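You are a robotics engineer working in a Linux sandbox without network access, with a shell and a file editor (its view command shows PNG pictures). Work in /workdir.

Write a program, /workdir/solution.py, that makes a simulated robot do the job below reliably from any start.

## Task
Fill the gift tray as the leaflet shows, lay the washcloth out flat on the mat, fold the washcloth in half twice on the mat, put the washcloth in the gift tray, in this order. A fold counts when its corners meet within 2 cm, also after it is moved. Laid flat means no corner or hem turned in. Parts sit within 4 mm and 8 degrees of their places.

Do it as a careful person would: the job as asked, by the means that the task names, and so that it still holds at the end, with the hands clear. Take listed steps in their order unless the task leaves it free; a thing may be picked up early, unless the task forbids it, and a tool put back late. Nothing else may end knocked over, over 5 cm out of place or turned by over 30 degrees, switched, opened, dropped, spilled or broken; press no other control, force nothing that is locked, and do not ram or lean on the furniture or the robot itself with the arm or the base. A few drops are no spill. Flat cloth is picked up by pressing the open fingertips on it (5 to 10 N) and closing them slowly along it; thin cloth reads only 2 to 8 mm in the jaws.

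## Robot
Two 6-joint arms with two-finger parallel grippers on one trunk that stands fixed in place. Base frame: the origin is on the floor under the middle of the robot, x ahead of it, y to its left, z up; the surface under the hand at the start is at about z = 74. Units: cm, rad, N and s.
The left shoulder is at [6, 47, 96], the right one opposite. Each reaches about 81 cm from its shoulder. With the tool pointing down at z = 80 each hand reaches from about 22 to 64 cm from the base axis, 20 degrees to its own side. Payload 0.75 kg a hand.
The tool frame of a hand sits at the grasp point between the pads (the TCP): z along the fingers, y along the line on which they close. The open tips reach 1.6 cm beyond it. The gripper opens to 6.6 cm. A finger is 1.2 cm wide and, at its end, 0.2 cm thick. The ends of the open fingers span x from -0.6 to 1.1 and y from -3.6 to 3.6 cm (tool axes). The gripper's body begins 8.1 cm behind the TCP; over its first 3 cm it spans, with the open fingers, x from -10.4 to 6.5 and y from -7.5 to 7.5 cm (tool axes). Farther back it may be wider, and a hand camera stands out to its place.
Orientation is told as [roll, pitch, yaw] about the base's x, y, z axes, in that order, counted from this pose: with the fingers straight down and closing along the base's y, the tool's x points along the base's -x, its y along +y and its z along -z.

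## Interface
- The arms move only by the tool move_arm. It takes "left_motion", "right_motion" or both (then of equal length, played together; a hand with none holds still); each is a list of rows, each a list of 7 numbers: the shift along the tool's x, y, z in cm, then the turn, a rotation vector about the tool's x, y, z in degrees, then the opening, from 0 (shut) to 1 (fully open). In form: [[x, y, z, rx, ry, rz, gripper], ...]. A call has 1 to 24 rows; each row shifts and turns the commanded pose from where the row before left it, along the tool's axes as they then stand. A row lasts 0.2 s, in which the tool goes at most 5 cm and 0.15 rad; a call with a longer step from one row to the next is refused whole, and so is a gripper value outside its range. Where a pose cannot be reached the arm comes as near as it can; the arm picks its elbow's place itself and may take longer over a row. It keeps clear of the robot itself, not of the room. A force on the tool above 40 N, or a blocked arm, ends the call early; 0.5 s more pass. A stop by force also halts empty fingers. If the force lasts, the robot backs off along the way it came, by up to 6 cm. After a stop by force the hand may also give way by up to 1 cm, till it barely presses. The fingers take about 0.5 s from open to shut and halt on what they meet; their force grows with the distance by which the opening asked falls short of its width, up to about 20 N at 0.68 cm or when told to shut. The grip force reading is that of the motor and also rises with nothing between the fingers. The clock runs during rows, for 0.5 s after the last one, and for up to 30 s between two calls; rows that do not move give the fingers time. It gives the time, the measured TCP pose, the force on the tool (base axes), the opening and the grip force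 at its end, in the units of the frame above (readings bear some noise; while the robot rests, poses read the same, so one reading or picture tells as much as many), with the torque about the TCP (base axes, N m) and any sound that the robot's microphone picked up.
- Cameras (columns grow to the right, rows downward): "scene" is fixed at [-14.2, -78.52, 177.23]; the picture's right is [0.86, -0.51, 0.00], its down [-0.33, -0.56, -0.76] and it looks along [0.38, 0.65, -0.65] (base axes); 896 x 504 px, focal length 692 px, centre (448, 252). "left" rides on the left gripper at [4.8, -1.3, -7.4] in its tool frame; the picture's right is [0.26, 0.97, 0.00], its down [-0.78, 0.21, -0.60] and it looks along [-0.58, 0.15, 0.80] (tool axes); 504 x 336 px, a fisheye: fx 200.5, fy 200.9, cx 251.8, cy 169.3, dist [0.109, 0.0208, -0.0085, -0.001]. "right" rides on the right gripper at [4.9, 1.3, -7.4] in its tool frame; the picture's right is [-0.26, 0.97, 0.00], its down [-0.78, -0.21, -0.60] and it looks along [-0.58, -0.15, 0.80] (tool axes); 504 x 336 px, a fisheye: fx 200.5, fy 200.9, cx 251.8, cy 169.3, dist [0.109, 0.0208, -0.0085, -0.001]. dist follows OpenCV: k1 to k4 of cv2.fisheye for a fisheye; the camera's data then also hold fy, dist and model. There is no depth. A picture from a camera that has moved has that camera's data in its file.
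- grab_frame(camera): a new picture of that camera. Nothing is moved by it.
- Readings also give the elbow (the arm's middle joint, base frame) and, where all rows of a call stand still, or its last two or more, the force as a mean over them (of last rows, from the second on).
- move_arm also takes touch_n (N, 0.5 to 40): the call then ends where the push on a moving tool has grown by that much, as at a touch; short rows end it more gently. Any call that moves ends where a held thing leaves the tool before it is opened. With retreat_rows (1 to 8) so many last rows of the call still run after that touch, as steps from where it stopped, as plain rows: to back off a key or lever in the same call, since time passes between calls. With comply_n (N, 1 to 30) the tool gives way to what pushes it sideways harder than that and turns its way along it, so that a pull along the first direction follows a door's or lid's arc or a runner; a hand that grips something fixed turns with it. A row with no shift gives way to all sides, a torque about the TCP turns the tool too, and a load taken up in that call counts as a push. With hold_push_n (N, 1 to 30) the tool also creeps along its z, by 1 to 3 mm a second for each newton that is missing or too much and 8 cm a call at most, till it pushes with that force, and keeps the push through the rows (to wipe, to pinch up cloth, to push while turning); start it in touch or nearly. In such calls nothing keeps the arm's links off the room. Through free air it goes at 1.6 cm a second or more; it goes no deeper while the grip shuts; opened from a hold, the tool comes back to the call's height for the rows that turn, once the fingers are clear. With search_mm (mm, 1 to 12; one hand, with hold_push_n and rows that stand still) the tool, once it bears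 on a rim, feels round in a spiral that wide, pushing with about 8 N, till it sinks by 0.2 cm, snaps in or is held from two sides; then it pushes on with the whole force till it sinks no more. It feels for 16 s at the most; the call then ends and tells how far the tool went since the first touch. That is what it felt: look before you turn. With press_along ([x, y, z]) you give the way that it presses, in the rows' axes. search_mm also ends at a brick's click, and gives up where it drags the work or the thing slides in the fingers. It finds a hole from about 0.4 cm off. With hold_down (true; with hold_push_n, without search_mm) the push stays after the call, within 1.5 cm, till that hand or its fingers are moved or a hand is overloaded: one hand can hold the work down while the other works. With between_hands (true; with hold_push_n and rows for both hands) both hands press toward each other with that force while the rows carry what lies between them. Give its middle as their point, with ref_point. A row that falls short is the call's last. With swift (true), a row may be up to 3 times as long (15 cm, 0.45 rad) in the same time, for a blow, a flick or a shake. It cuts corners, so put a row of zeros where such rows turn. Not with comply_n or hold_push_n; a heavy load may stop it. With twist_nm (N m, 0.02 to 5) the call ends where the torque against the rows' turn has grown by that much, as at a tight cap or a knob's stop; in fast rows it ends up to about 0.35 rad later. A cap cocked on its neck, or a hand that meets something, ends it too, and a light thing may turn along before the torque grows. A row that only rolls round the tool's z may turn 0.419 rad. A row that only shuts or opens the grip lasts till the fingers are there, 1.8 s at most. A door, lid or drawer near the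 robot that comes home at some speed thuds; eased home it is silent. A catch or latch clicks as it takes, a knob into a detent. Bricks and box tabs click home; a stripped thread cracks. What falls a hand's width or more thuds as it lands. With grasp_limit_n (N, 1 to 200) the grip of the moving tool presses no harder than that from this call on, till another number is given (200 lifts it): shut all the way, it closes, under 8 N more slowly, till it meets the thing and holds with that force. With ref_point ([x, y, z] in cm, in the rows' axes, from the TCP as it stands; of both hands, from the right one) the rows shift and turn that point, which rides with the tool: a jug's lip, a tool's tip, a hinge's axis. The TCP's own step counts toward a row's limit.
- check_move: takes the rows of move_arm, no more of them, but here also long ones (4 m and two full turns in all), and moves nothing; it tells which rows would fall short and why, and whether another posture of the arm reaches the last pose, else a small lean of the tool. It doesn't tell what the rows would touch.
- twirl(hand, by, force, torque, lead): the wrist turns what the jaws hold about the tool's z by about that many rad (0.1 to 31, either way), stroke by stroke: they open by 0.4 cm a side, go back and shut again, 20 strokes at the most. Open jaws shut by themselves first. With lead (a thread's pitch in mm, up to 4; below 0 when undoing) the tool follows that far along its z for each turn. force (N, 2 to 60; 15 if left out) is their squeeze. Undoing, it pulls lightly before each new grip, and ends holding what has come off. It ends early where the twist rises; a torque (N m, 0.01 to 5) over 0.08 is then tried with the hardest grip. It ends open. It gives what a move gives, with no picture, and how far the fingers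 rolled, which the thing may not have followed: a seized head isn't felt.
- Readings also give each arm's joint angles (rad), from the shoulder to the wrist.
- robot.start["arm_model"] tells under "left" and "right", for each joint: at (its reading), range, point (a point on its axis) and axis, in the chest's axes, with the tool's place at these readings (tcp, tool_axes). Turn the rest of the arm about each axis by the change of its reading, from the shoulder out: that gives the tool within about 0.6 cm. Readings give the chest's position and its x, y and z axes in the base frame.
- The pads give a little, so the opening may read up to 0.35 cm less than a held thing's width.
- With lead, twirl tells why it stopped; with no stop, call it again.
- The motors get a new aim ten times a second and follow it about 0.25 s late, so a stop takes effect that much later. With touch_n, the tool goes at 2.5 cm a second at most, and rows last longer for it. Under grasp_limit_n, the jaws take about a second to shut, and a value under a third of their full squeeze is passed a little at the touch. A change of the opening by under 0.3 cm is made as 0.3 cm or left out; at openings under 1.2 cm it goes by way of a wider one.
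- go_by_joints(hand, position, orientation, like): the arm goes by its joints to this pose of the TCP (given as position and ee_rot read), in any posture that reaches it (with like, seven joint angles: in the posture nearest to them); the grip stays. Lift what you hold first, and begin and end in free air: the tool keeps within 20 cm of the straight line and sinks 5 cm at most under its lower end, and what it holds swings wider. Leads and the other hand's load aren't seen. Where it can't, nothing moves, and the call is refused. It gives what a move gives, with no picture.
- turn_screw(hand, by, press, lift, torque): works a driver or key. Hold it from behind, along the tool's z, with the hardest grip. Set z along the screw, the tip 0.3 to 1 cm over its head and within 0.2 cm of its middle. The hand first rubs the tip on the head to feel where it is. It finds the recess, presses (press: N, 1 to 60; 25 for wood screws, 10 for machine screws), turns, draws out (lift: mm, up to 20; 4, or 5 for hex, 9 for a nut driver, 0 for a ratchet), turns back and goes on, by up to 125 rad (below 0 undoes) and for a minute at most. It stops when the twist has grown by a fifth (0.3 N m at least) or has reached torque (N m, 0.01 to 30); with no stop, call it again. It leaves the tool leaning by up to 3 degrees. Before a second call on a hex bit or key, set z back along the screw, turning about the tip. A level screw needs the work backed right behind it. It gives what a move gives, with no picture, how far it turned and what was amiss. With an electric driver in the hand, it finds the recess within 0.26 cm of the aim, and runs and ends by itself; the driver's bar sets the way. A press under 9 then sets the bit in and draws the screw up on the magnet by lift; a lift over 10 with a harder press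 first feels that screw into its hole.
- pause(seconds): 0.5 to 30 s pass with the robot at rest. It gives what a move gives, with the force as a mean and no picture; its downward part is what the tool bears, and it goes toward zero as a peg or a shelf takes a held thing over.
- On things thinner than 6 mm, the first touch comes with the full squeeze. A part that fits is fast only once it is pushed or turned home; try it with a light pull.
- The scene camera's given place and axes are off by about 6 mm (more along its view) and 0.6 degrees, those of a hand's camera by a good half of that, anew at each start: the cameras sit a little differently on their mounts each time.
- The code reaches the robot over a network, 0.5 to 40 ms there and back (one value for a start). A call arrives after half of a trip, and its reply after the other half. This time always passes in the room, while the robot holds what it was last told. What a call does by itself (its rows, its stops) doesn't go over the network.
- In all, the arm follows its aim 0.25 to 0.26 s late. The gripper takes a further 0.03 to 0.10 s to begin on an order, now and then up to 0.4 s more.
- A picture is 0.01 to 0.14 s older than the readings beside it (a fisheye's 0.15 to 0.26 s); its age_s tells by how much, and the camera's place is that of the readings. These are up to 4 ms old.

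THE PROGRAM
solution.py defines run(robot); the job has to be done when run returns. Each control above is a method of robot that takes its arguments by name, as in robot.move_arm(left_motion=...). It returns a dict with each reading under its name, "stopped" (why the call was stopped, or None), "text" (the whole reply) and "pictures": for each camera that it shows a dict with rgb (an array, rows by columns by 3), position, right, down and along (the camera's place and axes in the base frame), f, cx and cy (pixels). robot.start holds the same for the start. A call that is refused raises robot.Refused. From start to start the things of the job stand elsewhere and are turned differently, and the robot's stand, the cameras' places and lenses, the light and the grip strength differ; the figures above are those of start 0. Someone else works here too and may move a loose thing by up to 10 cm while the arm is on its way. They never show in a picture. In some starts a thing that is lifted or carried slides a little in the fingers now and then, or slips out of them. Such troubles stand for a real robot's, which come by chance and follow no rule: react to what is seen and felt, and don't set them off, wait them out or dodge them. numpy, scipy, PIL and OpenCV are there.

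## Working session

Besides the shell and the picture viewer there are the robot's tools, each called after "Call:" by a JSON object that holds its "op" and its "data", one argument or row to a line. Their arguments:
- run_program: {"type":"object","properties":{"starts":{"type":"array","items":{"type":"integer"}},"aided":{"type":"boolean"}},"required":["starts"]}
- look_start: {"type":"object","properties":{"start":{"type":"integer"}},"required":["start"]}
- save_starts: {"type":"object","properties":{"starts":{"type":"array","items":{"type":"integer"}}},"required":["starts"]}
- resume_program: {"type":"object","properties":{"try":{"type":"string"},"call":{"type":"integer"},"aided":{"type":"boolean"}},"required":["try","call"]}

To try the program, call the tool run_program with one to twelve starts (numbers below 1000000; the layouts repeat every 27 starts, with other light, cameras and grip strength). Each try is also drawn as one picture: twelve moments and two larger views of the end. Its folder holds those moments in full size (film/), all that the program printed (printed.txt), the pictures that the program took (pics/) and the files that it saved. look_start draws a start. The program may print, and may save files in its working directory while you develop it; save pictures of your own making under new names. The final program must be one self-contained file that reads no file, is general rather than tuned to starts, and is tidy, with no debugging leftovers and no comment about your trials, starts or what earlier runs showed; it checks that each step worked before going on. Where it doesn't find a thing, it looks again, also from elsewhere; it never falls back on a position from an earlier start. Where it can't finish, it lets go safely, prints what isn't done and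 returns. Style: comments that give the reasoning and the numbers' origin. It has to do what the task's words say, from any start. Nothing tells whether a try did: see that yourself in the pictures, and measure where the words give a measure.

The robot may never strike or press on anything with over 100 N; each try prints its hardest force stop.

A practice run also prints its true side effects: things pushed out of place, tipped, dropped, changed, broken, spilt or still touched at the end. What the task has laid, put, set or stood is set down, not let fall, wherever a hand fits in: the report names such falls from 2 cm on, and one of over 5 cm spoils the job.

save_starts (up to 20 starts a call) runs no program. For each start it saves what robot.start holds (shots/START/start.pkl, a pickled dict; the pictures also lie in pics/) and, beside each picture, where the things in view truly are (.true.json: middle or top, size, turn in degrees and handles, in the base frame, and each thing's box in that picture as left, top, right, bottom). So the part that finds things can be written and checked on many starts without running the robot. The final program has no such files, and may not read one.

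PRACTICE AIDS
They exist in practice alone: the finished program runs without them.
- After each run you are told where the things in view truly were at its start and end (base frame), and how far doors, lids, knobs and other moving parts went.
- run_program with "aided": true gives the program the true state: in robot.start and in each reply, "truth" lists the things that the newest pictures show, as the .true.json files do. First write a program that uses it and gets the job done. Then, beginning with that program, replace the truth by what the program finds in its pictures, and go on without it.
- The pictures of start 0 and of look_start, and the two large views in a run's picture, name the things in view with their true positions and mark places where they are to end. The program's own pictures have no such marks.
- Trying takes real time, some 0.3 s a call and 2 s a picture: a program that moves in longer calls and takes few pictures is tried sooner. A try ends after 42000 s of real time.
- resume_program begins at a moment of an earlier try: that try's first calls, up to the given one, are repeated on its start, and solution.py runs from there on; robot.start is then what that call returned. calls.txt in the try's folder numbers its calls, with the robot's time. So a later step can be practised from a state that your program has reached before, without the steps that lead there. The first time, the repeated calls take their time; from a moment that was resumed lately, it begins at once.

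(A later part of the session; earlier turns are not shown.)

```bash
cd /workdir; cat src/h_spread.py
```

```text
# ---------------------------------------------------------------------------
# Laying the cloth out flat
# ---------------------------------------------------------------------------

CLOTH_LAYER = 0.25   # one layer, as the jaws read it
HOVER = 11.0         # from this height the camera sees 4 cm round the fingertips' aim
PRESS = 0.8          # the arm gives by 1 cm to 8 N, so an aim this deep presses with 6 N
PINCH = 4.0          # the opening before a pinch; it takes up about half as much cloth


def tips_of(M):
    return apply(M, TIPS)


def level(v):
    return np.asarray(v) * (1, 1, 0)


class Pinch:
    """A way to pinch a tip: the hand's yaw and pose, how far inside the tip it aims,
    and how many layers lie there."""

    def __init__(self, tip, yaw, inset, layers, tool, cost):
        self.tip, self.yaw, self.inset, self.layers, self.tool, self.cost = tip, yaw, inset, layers, tool, cost


class Spreader(Packer):
    """Cloth that hangs from two points has true corners lowest, and they come to lie
    free when it is laid down trailing. Hung from two neighbouring corners it is a flat
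    sheet. So it is laid again and again, from the two tips that look most like these."""

    def cloth_centre(self):
        """Where the flat cloth is to lie: wholly on the mat, and else between the arms
        and 42 cm ahead, so that its near corners are clear of the robot's plate."""
        x, y = self.mat[:2, 3]
        return np.array([np.clip(42, x - 2.8, x + 2.4), np.clip(0, y - 3, y + 3), MAT_TOP])

    def clear_of_things(self, M, opening):
        """Inside the tray, whose place is known to 1 mm, the fingers may come nearer to things."""
        margin = 0.25 if self.in_tray(tips_of(M)) else 0.8
        return not self.clashes(M, hand_solids(opening, margin), self.obstacles())

    def in_tray(self, points):
        """Whether points lie in the tray's free part, or at most over its walls."""
        return (np.abs(apply(inv(self.things[TRAY].pose), points) - CLOTH_PLACE)[..., :2] < TRAY.size[0] / 2).all()

    def hands_meet(self, tools):
        """Whether the hands come within 2 cm, along the line between them, if one or both go to new poses."""
        left, right = (tools.get(arm, arm.tool) for arm in self.arms)
        across = unit(level((left - right)[:3, 3]))
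        return (apply(left, HAND_CORNERS) @ across).min() - (apply(right, HAND_CORNERS) @ across).max() < 2

    def go(self, paths, speed=25.0, **options):
        if not self.move_both(paths, speed, **options):
            raise Lost("a hand was stopped on its way")

    # ---- looking

    def see_cloth(self):
        """Pictures of the cloth's last place, from more sides till all its outline is seen."""
        centre, views = np.r_[self.cloth_at[:2], MAT_TOP], []
        arms = [arm for arm in self.arms if arm.side * centre[1] > -22]
        for arm in self.arms:
            self.rise(arm)
            if arm not in arms:
                self.make_way(arm, pose(centre))
        for turn, ahead in ((90, 0), (0, -10), (0, 9)):
            poses = {arm: arm.viewing(centre + (ahead, 8 * arm.side * (len(arms) - 1), 0), 38, -arm.side * turn, 15, 7)
                     for arm in arms}
            poses = {arm: M for arm, M in poses.items() if M is not None}
            if poses:
                self.go({arm: [M] for arm, M in poses.items()}, openings={arm: FULL_OPEN for arm in poses})
                views += [self.look(arm) for arm in poses]
                outline = Outline(views, ((14, centre[1] - 32), (72, centre[1] + 32)))
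                if len(views) > 1 and outline.real.all():
                    break
        return outline if views else None

    def find_cloth(self):
        """The cloth's outline. If it isn't where it was left, the whole table is searched."""
        for turn in (0, 60, None):
            outline = self.see_cloth()
            # Even heaped or folded twice it covers some 200 square cm.
            if outline and outline.area > 100 and outline.real.mean() > 0.8:
                self.cloth_at = outline.middle
                return outline
            if turn is not None:
                self.cloth_at = Outline(self.survey(turn), self.area()).middle
        raise Trouble("the washcloth was not found")

    def on_mat(self, corners):
        return np.abs(apply(inv(self.mat), corners)[:, :2]).max() < MAT_HALF

    def lies_flat(self, outline):
        """A corner that is turned in strays from the square, and a hem shortens two sides."""
        corners, stray = outline.box()
        sides = norm(corners - np.roll(corners, 1, axis=0))
        say("flat?", sides, round(stray, 2), round(outline.area), corners[:, :2].ravel())
        return outline.real.mean() > 0.9 and stray < 0.9 and np.abs(sides - CLOTH_SIDE).max() < 1.2

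    # ---- pinching

    def pinch_pose(self, arm, point, yaw, opening=PINCH):
        """The most upright pose with the fingertips on a point, or None. Both have to
        touch, so the hand may lean only about the line along which they close."""
        for tilt in sorted(range(-42, 43, 6), key=abs):
            M = Grip(point + UP * 0.6 * abs(np.sin(np.radians(tilt))), yaw + 90, 0, opening, tilt).tool
            if arm.can(M, raised(M, -PRESS), self.above(arm, M)) and self.clear_of_things(raised(M, 0.4), opening):
                # The wrist needs some roll left for the moves that follow.
                return M if abs(arm.solve(M)[5]) < 2.75 else None
        return None

    @staticmethod
    def above(arm, M):
        return arm.leaning(backed(M, HOVER))

    def ground(self, point, layers=0):
        """The place under a point on the mat, the table or the tray's floor, or on cloth that lies there."""
        floor = TABLE + TRAY_FLOOR if self.in_tray(point) else self.floor(point)
        return np.r_[point[:2], floor + layers * CLOTH_LAYER]

    def pinches(self, arm, tip, layers=1):
        """The ways in which a hand can pinch a tip, best first. Closing along the tip's
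        direction, one finger stays outside and the other draws the tip up between them.
        Closing across it, both have to stand on the cloth. After a miss they aim farther in.
        Of several layers they take the top one alone, if both stand well inside its edges."""
        found = []
        for turn in range(-180, 180, 30):
            across = abs(np.sin(np.radians(turn)))
            yaw, inset = bearing(tip.outward) + 90 + turn, 0.5 + 1.6 * across ** 2 + min(self.misses, 2)
            inset = inset if layers == 1 else 4.5 + across
            M = self.pinch_pose(arm, self.ground(tip.point - inset * tip.outward, layers), yaw)
            if M is not None:
                yaw = arm.azimuth(tip.point) + wrap(yaw - arm.azimuth(tip.point))
                found.append(Pinch(tip, yaw, inset, layers, M, 0.5 * across ** 2 + lean_of(M) / 120))
        return sorted(found, key=lambda pinch: pinch.cost)

    def press_and_close(self, targets, depth=PRESS):
        """Presses open fingertips on the cloth and shuts them; returns where they came down."""
        self.go({arm: [backed(M, 1.6)] for arm, M in targets.items()}, 15)
        self.go({arm: [backed(M, 0.9)] for arm, M in targets.items()}, 5)
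        self.go({arm: [raised(M, -depth)] for arm, M in targets.items()}, 4, free=False)
        places = {arm: tips_of(arm.tool) for arm in targets}
        forces = [arm.force.copy() for arm in targets]
        self.grip(list(targets), 0)
        say("pinch", *[f"{arm.name} off {places[arm] - tips_of(M)} F {f} w {arm.width} lean {lean_of(M):.0f}" for (arm, M), f in zip(targets.items(), forces)])
        return places

    def take_tip(self, arm, pinch):
        """From above a tip: sees where it now is, and pinches it."""
        before = pinch.tip
        outline = Outline([self.look(arm)], (before.point[:2] - 11, before.point[:2] + 11))
        # The other hand's pinch draws the cloth along by up to 4 cm. A mere hem is the last choice.
        found = [(norm(tip.point - before.point) + extra, tip) for extra, tips in ((0, outline.tips()), (3.5, outline.hems(0.6)))
                 for tip in tips if tip.outward @ before.outward > 0.5]
        distance, tip = min(found, key=lambda pair: pair[0], default=(np.inf, None))
        if distance > 5.5:
            raise Lost("the cloth's tip is no longer where it was")
        say("tip moved", (tip.point - before.point)[:2], np.round(tip.angles))
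        M = self.pinch_pose(arm, self.ground(tip.point - pinch.inset * tip.outward, pinch.layers), pinch.yaw)
        if M is None:
            options = [option for option in self.pinches(arm, tip, pinch.layers) if not self.hands_meet({arm: option.tool})]
            if not options:
                raise Lost("the cloth's tip is out of reach")
            M, pinch.yaw = options[0].tool, options[0].yaw
            self.go({arm: [self.above(arm, M)]})
        self.press_and_close({arm: M})
        if arm.width < CLOTH_LAYER / 2:
            self.misses += 1
            raise Lost(f"the {arm.name} hand missed the cloth")
        return tips_of(M)

    # ---- carrying

    @staticmethod
    def carrying(arm, point, yaw):
        """The most upright pose with the fingertips at a point, or as near as the plate allows."""
        M = arm.reaching(point, yaw, 0, TIPS)
        while arm.meets_plate(shifted(M, -0.5 * AHEAD)):
            M = shifted(M, 0.5 * AHEAD)
        return M

    def lay_paths(self, holds, end, way, length, drag):
        """Paths that lay down cloth which hangs so long, with the hands ending round a point.
        `holds` gives each hand's offset and yaw. The hands advance by `drag` more than they sink,
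        most of it while the lowest hem lands, so that it is swept back and not turned under."""
        steps = ((-length - drag, length + 2.5), (2.5 - length - drag / 3, length - 2.5), (-3, 3.2), (0, 1.0))
        return {arm: [self.carrying(arm, end + offset + along * way + height * UP, yaw) for along, height in steps]
                for arm, (offset, yaw) in holds.items()}

    def feasible(self, paths):
        return all(arm.can(*path) and all(self.clear_of_things(M, 3.0) for M in path[-2:]) for arm, path in paths.items())

    def release(self, arms, way=np.zeros(3), opening=3.0):
        """Opens the jaws and draws them off the way that the pinched part should fall."""
        self.grip(arms, opening)
        paths = {arm: [arm.leaning(shifted(arm.tool, way + height * UP), TIPS) for height in (2.5, 11)] for arm in arms}
        for arm, path in paths.items():
            if not arm.can(*path):
                path[:] = [backed(arm.tool, distance) for distance in (2.5, 11)]
        self.move_both(paths, 12)

    def put_down(self):
        """After a mishap, lowers whatever cloth the hands hold to the mat before they let go."""
        arms, centre, paths = [arm for arm in self.arms if arm.opening == 0], self.cloth_centre()[:2], {}
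        for arm in arms:
            point = tips_of(arm.tool)
            path = [self.carrying(arm, (*np.clip(point[:2], centre - (8, 14), centre + (8, 14)), z), -arm.side * 45)
                    for z in (point[2], MAT_TOP + 3)]
            if self.busy(arm) and point[2] > MAT_TOP + 5 and arm.can(*path):
                paths[arm] = path
        if paths:
            self.move_both(paths, 12)
        if arms:
            self.cloth_at = np.mean([tips_of(arm.tool) for arm in arms], axis=0)
            self.release(arms)

    # ---- laying it out with one hand

    def lane(self, arm):
        """Paths for trailing the cloth from one corner, 40 cm long, across free ground
        where both hands can reach it and as near to its place on the mat as that allows."""
        points, choices = self.obstacles()[::5, :2], []
        goal = self.cloth_centre()
        for x, y, turn in itertools.product((38, 41), np.arange(-12, 13, 3), (15, 30, 45)):
            way = heading(-arm.side * (90 + turn))
            end = np.array([x, y, MAT_TOP]) + 19 * way
            # The cloth is narrow at the hand, and 12 cm to either side farther back.
            room = min(cdist([(end - back * way)[:2]], points).min() - width for back, width in ((0, 4), (15, 11), (27, 12), (39, 5)))
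            choices.append((abs(y - goal[1] / 2) + turn / 10 + 3 * max(0.0, -room) + max(0.0, 31 - end[0]), len(choices), end, way))
        for _, _, end, way in sorted(choices):
            paths = self.lay_paths({arm: (0, -arm.side * 45)}, end, way, 37.5, 2)
            if self.feasible(paths):
                return paths, end, way
        raise Trouble("there is no room to lay the washcloth down")

    def lay_from_one(self, arm, pinch):
        paths, end, way = self.lane(arm)
        self.make_way(self.other(arm), pose((0, -arm.side * 30, 0)))
        self.go({arm: [self.above(arm, pinch.tool)]}, openings={arm: PINCH})
        point = self.take_tip(arm, pinch)
        # Straight up at first, so that the cloth is not dragged over its neighbours.
        heights = (3, 24, 41) if self.in_tray(point) else (3, 24)
        self.go({arm: [self.carrying(arm, point + UP * height, pinch.yaw) for height in heights]}, 15)
        self.cloth_at, self.held = end - 19 * way, [end]
        self.go(paths, 16)
        self.release([arm], way)

    # ---- laying it out with both hands

    def pair_score(self, outline, first, second):
        """How much two tips look like neighbouring corners that have not just been tried."""
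        distance = norm(first.point - second.point)
        crooked = min(sum(outline.bulge(a.index, b.index)) for a, b in ((first, second), (second, first)))
        hem = np.exp(-((distance - 29) / 3) ** 2 - (crooked / 3.5) ** 2)
        tried = sum(any(norm(tip.point - point) < 6 for point in self.held) for tip in (first, second))
        return (first.squareness + second.squareness + hem - 0.08 * max(0.0, 25 - distance, distance - 31)
                - (0, 0.15, 1.5)[tried])

    def best_pair(self, outline, tips, options):
        """Pinches for both hands, or None. The tips are to end side by side, and a hand that
        turns against that swing would leave a twist in the cloth."""
        best, chosen = 0.0, None
        pairs = [(self.pair_score(outline, left, right), left, right) for left, right in itertools.permutations(tips, 2)
                 if 19 < norm(left.point - right.point) < 38 and (left.point - right.point)[1] > -6]
        for score, left, right in sorted(pairs, key=lambda pair: -pair[0]):
            swing = wrap(90 - bearing(left.point - right.point))
            if score <= best:
                break
            for pinches in itertools.product(options(self.left, left), options(self.right, right)):
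                twists = sum(abs(pinch.yaw + swing + 90 * arm.side) > 90 for arm, pinch in zip(self.arms, pinches))
                value = score - sum(pinch.cost for pinch in pinches) / 2 - 0.25 * twists - abs(swing) / 400
                if value > best and not self.hands_meet({arm: pinch.tool for arm, pinch in zip(self.arms, pinches)}):
                    best, chosen = value, pinches
        say("pair", round(best, 2), *[f"{p.tip.point[:2]} sq {p.tip.squareness:.2f} cost {p.cost:.2f}" for p in chosen or ()])
        return chosen

    def abreast(self, middle, span, swing=0.0, yaws=None):
        """Both hands side by side round a point, their line turned by so many degrees."""
        return {arm: [self.carrying(arm, middle + arm.side * span / 2 * heading(90 + swing),
                                    yaws[arm] if yaws else -45 * arm.side)] for arm in self.arms}

    def span(self):
        return norm(tips_of(self.left.tool) - tips_of(self.right.tool))

    def stretch(self, middle, span):
        """Draws the hands apart till they fall short by 0.8 cm, which takes 3 N."""
        while span < 33 and self.span() > span - 0.8:
            span = max(span + 2.0, 23.0)
            self.go(self.abreast(middle, span), 8, free=False)
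            say("stretch", round(span, 1), round(self.span(), 2), self.left.force, self.right.force, self.left.width, self.right.width)
        return self.span() - 0.2

    def lay_from_two(self, pinches):
        pinches, points = dict(zip(self.arms, pinches)), {}
        self.go({arm: [self.above(arm, pinch.tool)] for arm, pinch in pinches.items()}, openings={arm: PINCH for arm in pinches})
        self.held = [pinch.tip.point for pinch in pinches.values()]
        # The tip that is harder to reach comes first, before it is drawn farther away.
        for arm, pinch in sorted(pinches.items(), key=lambda item: -lean_of(item[1].tool)):
            points[arm] = self.take_tip(arm, pinch)
            # A little slack lets the other pinch draw the cloth its way.
            slack = 1.2 * unit(pinches[self.other(arm)].tip.point - points[arm])
            self.go({arm: [self.carrying(arm, points[arm] + slack + 3 * UP, pinch.yaw)]}, 10)
        line = level(points[self.left] - points[self.right])
        centre, span, swing = self.cloth_centre(), norm(line) - 1.2, wrap(bearing(line) - 90)
        start, top = sum(points.values()) / 2, centre + (-18, 0, 34)
        halfway = self.abreast((start + top) / 2 + 4 * UP, span, swing / 2,
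                               {arm: (pinch.yaw - 45 * arm.side) / 2 for arm, pinch in pinches.items()})
        self.go({arm: halfway[arm] + path for arm, path in self.abreast(top, min(span, 33)).items()}, 16)
        span = self.stretch(top, min(span, 33))
        way = AHEAD
        holds = {arm: (arm.side * span / 2 * heading(90), -45 * arm.side) for arm in self.arms}
        # The pinches have taken up 2.4 cm of the cloth.
        length = CLOTH_SIDE - 2.4
        end = centre + (length - CLOTH_SIDE / 2) * way
        self.cloth_at, self.held = centre, [end + offset + 2 * way for offset, _ in holds.values()]
        self.go(self.lay_paths(holds, end, way, length, 5), 14, free=False)
        self.release(self.arms, way)

    def lay_again(self, outline, tips, afresh=False, layers=1):
        """Lays the cloth down anew: from two of some tips if it can, or else from one.
        `afresh` asks for one that is no corner, since cloth that hangs from there opens."""
        known = {}

        def options(arm, tip):
            if (arm, tip.index) not in known:
                known[arm, tip.index] = self.pinches(arm, tip, layers)
            return known[arm, tip.index]

        pair = None if afresh else self.best_pair(outline, tips, options)
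        if pair:
            return self.lay_from_two(pair)
        tips = tips + outline.hems(8)
        for tip in sorted(tips, key=lambda tip: self.chance.uniform(0, 0.3 + self.misses) + tip.squareness * (1 if afresh else -1)):
            for arm in sorted(self.arms, key=lambda arm: -arm.side * tip.point[1]):
                if options(arm, tip):
                    say("one hand", arm.name, tip.point[:2], round(tip.squareness, 2))
                    return self.lay_from_one(arm, options(arm, tip)[0])
        raise Trouble("the washcloth lies out of reach")
```

```bash
cd /workdir; cat src/i_fold.py
```

```text
# ---------------------------------------------------------------------------
# Folding the cloth
# ---------------------------------------------------------------------------

# The half that comes to lie on top has the shorter way, so the first fold's line lies a little
# nearer to it, and it slants by half of SKEW, since moving a fold moves its edge twice as far.
SCOOP_GAP = 1.17
HEM_OPENING, HEM_INSET, UNROLL, SLIDE = 4.6, 2.5, 3.4, 0.7
HEM_LANDING = ((1.4, 5.4, 0), (0, 2.0, 0))
END_INSET, END_UNROLL, END_LANDING = 6.3, 3.4, ((1.4, 5.7, 0), (0, 2.6, 0))


def middles_of(corners):
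    return (corners + np.roll(corners, 1, axis=0)) / 2


class Folder(Spreader):
    """The first fold is made by pinching the cloth on the fold's line and lifting it, so that
    both halves hang down equally long, and laying it down trailing. That leaves a strip across
    the mat, open toward the robot. The second fold lays its near end on its far one."""

    def __init__(self, robot):
        super().__init__(robot)
        self.cloth_at, self.held, self.misses = None, [], 0
        self.chance = np.random.default_rng(0)
        self.layers, self.open_corners = None, []

    def easiest_pinch(self, arm, point, closing, opening=PINCH):
        """Of the two yaws that close along a direction, the one that rolls the wrist less,
        if it can; the other leaves little roll for the moves that follow."""
        azimuth = arm.azimuth(point)
        yaws = sorted((azimuth + wrap(bearing(closing) + turn - azimuth) for turn in (90, -90)), key=lambda yaw: abs(yaw - azimuth))
        found = ((self.pinch_pose(arm, point, yaw, opening), yaw) for yaw in yaws)
        return next(((M, yaw) for M, yaw in found if M is not None), None)

    def still_there(self, view, corners):
        """Whether a picture shows the cloth's edges within 0.8 cm of a figure's sides."""
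        x, y, z, dx, dy, _ = polyline(corners, 1.0).T
        points, outward = np.c_[x, y, z], 0.8 * np.c_[dy, -dx, 0 * z]
        shown = (view.at(view.clear, points + outward) > 0.99) & (view.at(view.clear, points - outward) > 0.99)
        right = view.at(view.mask("cloth"), points - outward) - view.at(view.mask("cloth"), points + outward) > 0.5
        say("still there", shown.sum(), right[shown].mean() if shown.any() else None)
        return shown.any() and right[shown].mean() > 0.6

    def pinch_on(self, targets, corners, opening=PINCH, depth=PRESS):
        self.go({arm: [self.above(arm, M)] for arm, M in targets.items()}, openings={arm: opening for arm in targets})
        if not self.still_there(self.look(next(iter(targets))), corners):
            raise Lost("the washcloth is no longer where it was")
        return self.press_and_close(targets, depth)

    def side_pinches(self, corners):
        """Poses and yaws for pinching both side hems on the line of the first fold, or None."""
        middles, plan = middles_of(corners), {}
        for arm in self.arms:
            k = np.argmax(arm.side * middles[:, 1])
            inward = unit(middles[k - 2] - middles[k])
            point = np.r_[(middles[k] + 1.5 * inward)[:2], MAT_TOP + CLOTH_LAYER]
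            plan[arm] = self.easiest_pinch(arm, point, np.cross(inward, UP))
        return plan if all(plan.values()) else None

    def take_sides(self, corners):
        """Pinches both side hems; returns the middle, span, swing and yaws of the hold."""
        plan = self.side_pinches(corners)
        self.pinch_on({arm: M for arm, (M, _) in plan.items()}, corners)
        if min(arm.width for arm in self.arms) < CLOTH_LAYER:
            raise Lost("a hand missed the washcloth")
        left, right = (tips_of(M) for M, _ in plan.values())
        return (left + right) / 2, norm(left - right), wrap(bearing(left - right) - 90), {arm: yaw for arm, (_, yaw) in plan.items()}

    def slide(self, corners):
        """Slides the flat cloth to its place; it is stiff enough to be pushed."""
        middle, span, swing, yaws = self.take_sides(corners)
        self.cloth_at, self.held = self.cloth_centre(), []
        start = self.abreast(middle + 0.7 * UP, span, swing, yaws)
        end = self.abreast(self.cloth_at + 0.9 * UP, span, 0, {arm: yaw - swing for arm, yaw in yaws.items()})
        self.go({arm: start[arm] + end[arm] for arm in self.arms}, 5, free=False)
        self.release(self.arms)

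    def spread(self):
        """Returns the corners of the cloth, once it lies flat on the mat."""
        best, stalled, slides = 0.0, 0, 0
        for _ in range(30):
            outline = self.find_cloth()
            corners = outline.box()[0]
            flat = self.lies_flat(outline) and self.side_pinches(corners)
            if flat and self.on_mat(corners) and self.ready_to_fold(corners):
                return corners
            best, stalled = (outline.area, 0) if outline.area > best + 30 else (best, stalled + 1)
            try:
                slides = slides + 1 if flat and slides < 2 else 0
                if slides:
                    self.slide(corners)
                else:
                    self.lay_again(outline, outline.tips(), stalled > 3 and best < 780)
                    self.misses = 0
                    if stalled > 3:
                        best, stalled = 0.0, 0
            except Lost as reason:
                say("LOST", reason)
                self.put_down()
        raise Trouble("the washcloth could not be laid out flat")

    def folding_arm(self):
        """The hand that makes the second fold, from its own side."""
        return self.nearest(self.mat[:3, 3])

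    # ---- scooping up a hem

    @staticmethod
    def scooping(arm, point, inward, tilt, yaw=None):
        """A pose whose jaws close along a direction, with the fingers tilted that way."""
        if yaw is None:
            yaw = arm.azimuth(point) + wrap(bearing(inward) + 90 - arm.azimuth(point), 180)
        return arm.leaning(arm.hand(point, yaw, tilt, bearing(inward), TIPS), TIPS)

    @staticmethod
    def bearing_down(arm, M, opening):
        """A pose lowered till the lower fingertip presses on the mat with about 10 N. Against
        a table the arm gives 1 cm to 22 N at 45 cm from its shoulder, and to 10 N at 58 cm."""
        lowest = apply(M, [[x, side * opening / 2, TIP] for x in (-0.1, 0.9) for side in (1, -1)])[:, 2].min()
        depth = np.clip(0.45 * (norm((M[:3, 3] - arm.shoulder)[:2]) / 45) ** 3, 0.35, 0.9)
        return raised(M, MAT_TOP - depth - lowest)

    def scoop(self, targets, inward, opening, layers):
        """Presses one fingertip on the cloth and the other on the mat outside its hem, and shuts them."""
        for height, speed in ((3.0, 15), (2.0, 5)):
            self.go({arm: [raised(M, height)] for arm, M in targets.items()}, speed)
        self.go({arm: [self.bearing_down(arm, M, opening)] for arm, M in targets.items()}, 4, free=False)
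        self.stage("pressed")
        self.grip(list(targets), 0)
        self.go({arm: [arm.leaning(shifted(M, inward + 4.5 * UP), TIPS)] for arm, M in targets.items()}, 8)
        self.stage("lifted")
        if min(arm.width for arm in targets) < (layers - 0.5) * CLOTH_LAYER:
            raise Lost("a hand missed the washcloth's hem")

    # ---- the first fold

    def hem_corners(self, points):
        """Corners at the ends of a hem that faces the robot, for the left and the right hand."""
        aside = unit(level(points[0] - points[1]))
        return {arm: Corner(None, self.ground(point), np.cross(UP, aside), arm.side * aside) for arm, point in zip(self.arms, points)}

    def near_corners(self, corners):
        return self.hem_corners([corners[np.argmax(corners @ (-1, arm.side, 0))] for arm in self.arms])

    def hem_scoops(self, corners):
        return {arm: self.scooping(arm, corner.at(SCOOP_GAP - HEM_OPENING / 2, -HEM_INSET, 0), -corner.first, 5)
                for arm, corner in corners.items()}

    def ready_to_fold(self, corners):
        scoops = self.hem_scoops(self.near_corners(corners))
        return not self.hands_meet(scoops) and all(arm.can(shifted(M, -0.5 * AHEAD - UP)) for arm, M in scoops.items())

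    def hem_arc(self, corners, span, steps):
        """Paths that bring the held hem down on the one that lies; the steps count from where the hands let go."""
        arm = self.folding_arm()
        tops = self.hem_corners([corner.at(SKEW[int(side is not arm)], 0, 0) - SLIDE * corners[arm].second
                                 for side, corner in corners.items()])
        middle = sum(corner.at(-UNROLL, 0, 0) for corner in tops.values()) / 2
        self.aimed = [tops[side].point for side in (arm, self.other(arm))]
        return {side: [self.scooping(side, middle + corner.axes @ (-back, span / 2, height), -corner.first, tilt)
                       for back, height, tilt in steps] for side, corner in tops.items()}

    def fold_once(self, corners):
        """Takes the near hem, lets the cloth hang, lays half of it down again away from the robot,
        and brings the held hem back onto the other one, which now lies nearest."""
        corners = self.near_corners(corners)
        self.go({arm: [self.scooping(arm, corner.at(-1, -HEM_INSET, 12), -corner.first, 0)] for arm, corner in corners.items()},
                openings={arm: HEM_OPENING for arm in self.arms})
        for arm, corner in corners.items():
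            corner.follow(self.look(arm))
        self.hem_stage("hem", corners)
        span = norm(corners[self.left].point - corners[self.right].point) - 2 * HEM_INSET - 0.2
        self.scoop(self.hem_scoops(corners), AHEAD, HEM_OPENING, 1)
        # The strip ends as near to the folding hand as the mat and the robot's plate allow.
        x, y = self.mat[:2, 3]
        hem = np.array([max(30.5, x - 17), np.clip(6.5 * self.folding_arm().side, y - 3.2, y + 3.2), MAT_TOP])
        length = CLOTH_SIDE + SCOOP_GAP - HEM_OPENING
        holds = {arm: (arm.side * span / 2 * heading(90), -90 * arm.side) for arm in self.arms}
        paths = self.lay_paths(holds, hem + (length + 1.5) * AHEAD, AHEAD, length, 5)
        self.cloth_at, self.held = hem + 7.5 * AHEAD, []
        self.go({arm: path[:1] for arm, path in paths.items()}, 14)
        self.hem_stage("hang")
        self.go({arm: [path[1], self.carrying(arm, hem + holds[arm][0] + (length - 10, 0, 11), holds[arm][1])]
                 for arm, path in paths.items()}, 14)
        corners = self.hem_corners([hem + side * CLOTH_SIDE / 2 * heading(90) for side in (1, -1)])
        for steps in (((4.8, 9, 0),), HEM_LANDING):
            self.follow_hem(corners)
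            corners = self.hem_corners([corner.point for corner in corners.values()])
            paths = self.hem_arc(corners, span, steps)
            if len(steps) > 1:
                self.go({arm: path[:-1] for arm, path in paths.items()}, 9)
            self.go({arm: path[-1:] for arm, path in paths.items()}, 9 if len(steps) == 1 else 5)
        self.hem_stage("hdown")
        self.release(self.arms, (1 + HEM_LANDING[-1][2] / 20) * corners[self.left].first, 3.5)
        self.hem_stage("hreleased")

    def follow_hem(self, corners):
        for arm, corner in corners.items():
            corner.follow(self.look(arm))

    def hem_stage(self, *a, **k):
        pass

    # ---- seeing how the corners lie

    def in_sight(self, eye, points):
        """For each of some points, whether none of the known things hides it."""
        frames = [(inv(thing.pose), part.solid) for thing in self.known() for part in thing.shape.parts]
        return np.all([entry(apply(M, eye), apply(M, points) - apply(M, eye), solid) > 1 for M, solid in frames], axis=0)

    def eyeing(self, arm, eye, corner):
        """A pose with the camera at a place and a corner in free view, or None. Corners
        float by up to 3.5 cm, and the hand stays above that."""
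        around = np.array([corner.at(*offset) for offset in itertools.product((-3.5, 1), (-3.5, 1), (0, 3))])
        lens, found = arm.mount()[:3, 3], []
        leans = itertools.product((15, 30, 45), (bearing(corner.point - eye), arm.azimuth(eye)))
        for (tilt, lean), yaw in itertools.product([(0, 0), *leans], range(0, 360, 20)):
            M = arm.hand(eye, yaw, tilt, lean, lens)
            if apply(M, HAND_CORNERS)[:, 2].min() > corner.point[2] + 4.5:
                view = arm.view.moved_to(M)
                if view.at(view.clear, around).min() > 0.99:
                    # The lens is sharpest in the middle, and turning the wrist takes time.
                    turn = norm(rotvec(M[:3, :3].T @ arm.tool[:3, :3]))
                    found.append((norm(view.project(corner.point) - view.centre) / 100 + tilt / 60 + turn / 2, len(found), M))
        return next((M for _, _, M in sorted(found) if arm.can(M) and self.clear_of_things(raised(M, -1), FULL_OPEN)), None)

    def glance(self, arms, corner, offset):
        """A picture of a corner from an offset, by the first hand that can take it, or None.
        The eye comes nearer, and then looks more steeply, where the reach or the tray is in its way."""
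        edges = [corner.at(*point, 0.3) for point in ((0, 0), (-2.5, 0), (0, -2.5))]
        for slant, arm, scale in itertools.product(((1, 1), (1, 0.5), (0.5, 1), (0.5, 0.5)), arms, (1, 0.7)):
            eye = corner.at(*scale * np.r_[slant, 1] * offset)
            M = self.eyeing(arm, eye, corner) if not any(offset[:2]) or self.in_sight(eye, edges).all() else None
            if M is not None:
                self.travel(arm, M, FULL_OPEN)
                return self.look(arm)
        return None

    def inspect(self, corner, offsets):
        """Looks at a corner from above and then from low down, for the guesses to be fitted to."""
        arms = sorted(self.arms, key=lambda arm: -arm.side * corner.point[1])
        view = self.glance(arms, corner, (0, 0, 18))
        if view is None:
            raise Lost("the washcloth's corners are out of sight")
        sights = [corner.follow(view)]
        views = [self.glance(arms, corner, (*offset, 14)) for offset in offsets]
        self.layers.sights[corner.stage] = sights + list(filter(None, map(corner.sight, filter(None, views))))

    def measure(self, stages, way, out, length):
        """Finds the folded cloth, checks its size and notes its open corners, which are
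        to face `out`, and along `way` or, at the strip's near end, against it."""
        outline = self.find_cloth()
        corners = outline.box()[0]
        sides = corners - np.roll(corners, 1, axis=0)
        R = spin(np.average([wrap(bearing(side) - bearing(way), 90) for side in sides], weights=norm(sides)))
        way, out = R @ way, R @ out
        self.open_corners = []
        for stage in stages:
            first = -way if stage == NEAR_END else way
            self.open_corners.append(Corner(stage, self.ground(corners[np.argmax(corners @ (first + out))]), first, out))
        size = np.ptp(outline.points @ np.c_[way, out], axis=0)
        say("size", size, round(outline.area), bearing(way).round())
        # The corners' spread of up to 2 cm adds to a side, and the bulge of a fold takes 1 cm off.
        if np.abs(size - (length + 0.7, CLOTH_SIDE / 2 + 0.7)).max() > 2.3 or outline.area < 0.8 * size.prod():
            raise Lost("the washcloth is not folded in half")
        return outline

    def judge(self, least):
        self.layers.sift()
        say("odds", self.layers.odds())
        if self.layers.odds() < least:
            raise Lost("the washcloth's corners do not meet")

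    def check_strip(self, least):
        self.layers = Layers(self.chance)
        self.measure((FAR_END, NEAR_END), -self.folding_arm().side * heading(90), -AHEAD, CLOTH_SIDE)
        for corner in self.open_corners:
            self.inspect(corner, ((0, -16), (0, 14)))
        self.judge(least)

    def check_packet(self, stage, way, out, least):
        """Seen from inside, the top corner stands out most; from outside, the bottom one."""
        outline = self.measure((stage,), way, out, CLOTH_SIDE / 2)
        if not (self.in_tray(outline.points) if stage == IN_TRAY else self.on_mat(outline.points)):
            raise Lost("the washcloth does not lie in its place")
        self.inspect(*self.open_corners, [(offset, offset) for offset in (-11, -20, 8, 17)])
        self.judge(least)

    # ---- the second fold

    def fold_again(self):
        """Scoops up both layers at the strip's near end, with the outer finger on the mat, and
        lays them on the far end. All is measured from the middle between a corner's layers."""
        arm, (far, near), opening, tilt = self.folding_arm(), self.open_corners, 4.6, 11
        other, way, out = self.other(arm), far.first, far.second
        self.rise(arm)
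        self.go({arm: [self.scooping(arm, near.at(-2, -2, 12), way, 0)], other: [other.viewing(far.point, 30, -other.side * 60, 12, 5)]},
                openings={arm: opening, other: FULL_OPEN})
        start = self.layers.middle(near, self.look(arm))
        self.stage("before", start=start, d=way, h=-out)
        self.scoop({arm: self.scooping(arm, start + (opening / 2 - SCOOP_GAP) * way - END_INSET * out, way, tilt)}, way, opening, 2)
        # The pinch has drawn the strip along by about 2 cm.
        far.point = far.at(-2, 0, 0)
        goal = self.layers.middle(far, self.look(other))
        self.stage("goal", goal=goal)
        self.make_way(other, pose(goal))
        # The pinched part unrolls when it is let go.
        end = goal - END_UNROLL * way - (END_INSET - 0.1) * out
        arc = [self.scooping(arm, end - back * way + height * UP, -way, tilt)
               for back, height, tilt in ((16.8, 7.5, 0), (11.3, 10, 0), (4.8, 9, 0)) + END_LANDING]
        self.go({arm: arc[:-1]}, 9)
        self.go({arm: arc[-1:]}, 5)
        self.stage("down")
        self.cloth_at, self.open_corners = far.at(-7.5, -7.5, 0), [far]
        self.release([arm], (1 + END_LANDING[-1][2] / 20) * way, 3.5)
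        self.stage("released")
        return way, out

    def unfold(self):
        """Lays the folded cloth out anew, by its top layer at the open corners."""
        corners, self.open_corners, self.held = self.open_corners, [], []
        outline = self.find_cloth()
        tips = [tip for tip in outline.tips() if any(norm(tip.point - corner.point) < 5 for corner in corners)]
        if tips and outline.area < 0.65 * CLOTH_SIDE ** 2:
            self.lay_again(outline, tips, layers=4 // len(corners))

    def stage(self, *a, **k):
        pass
```

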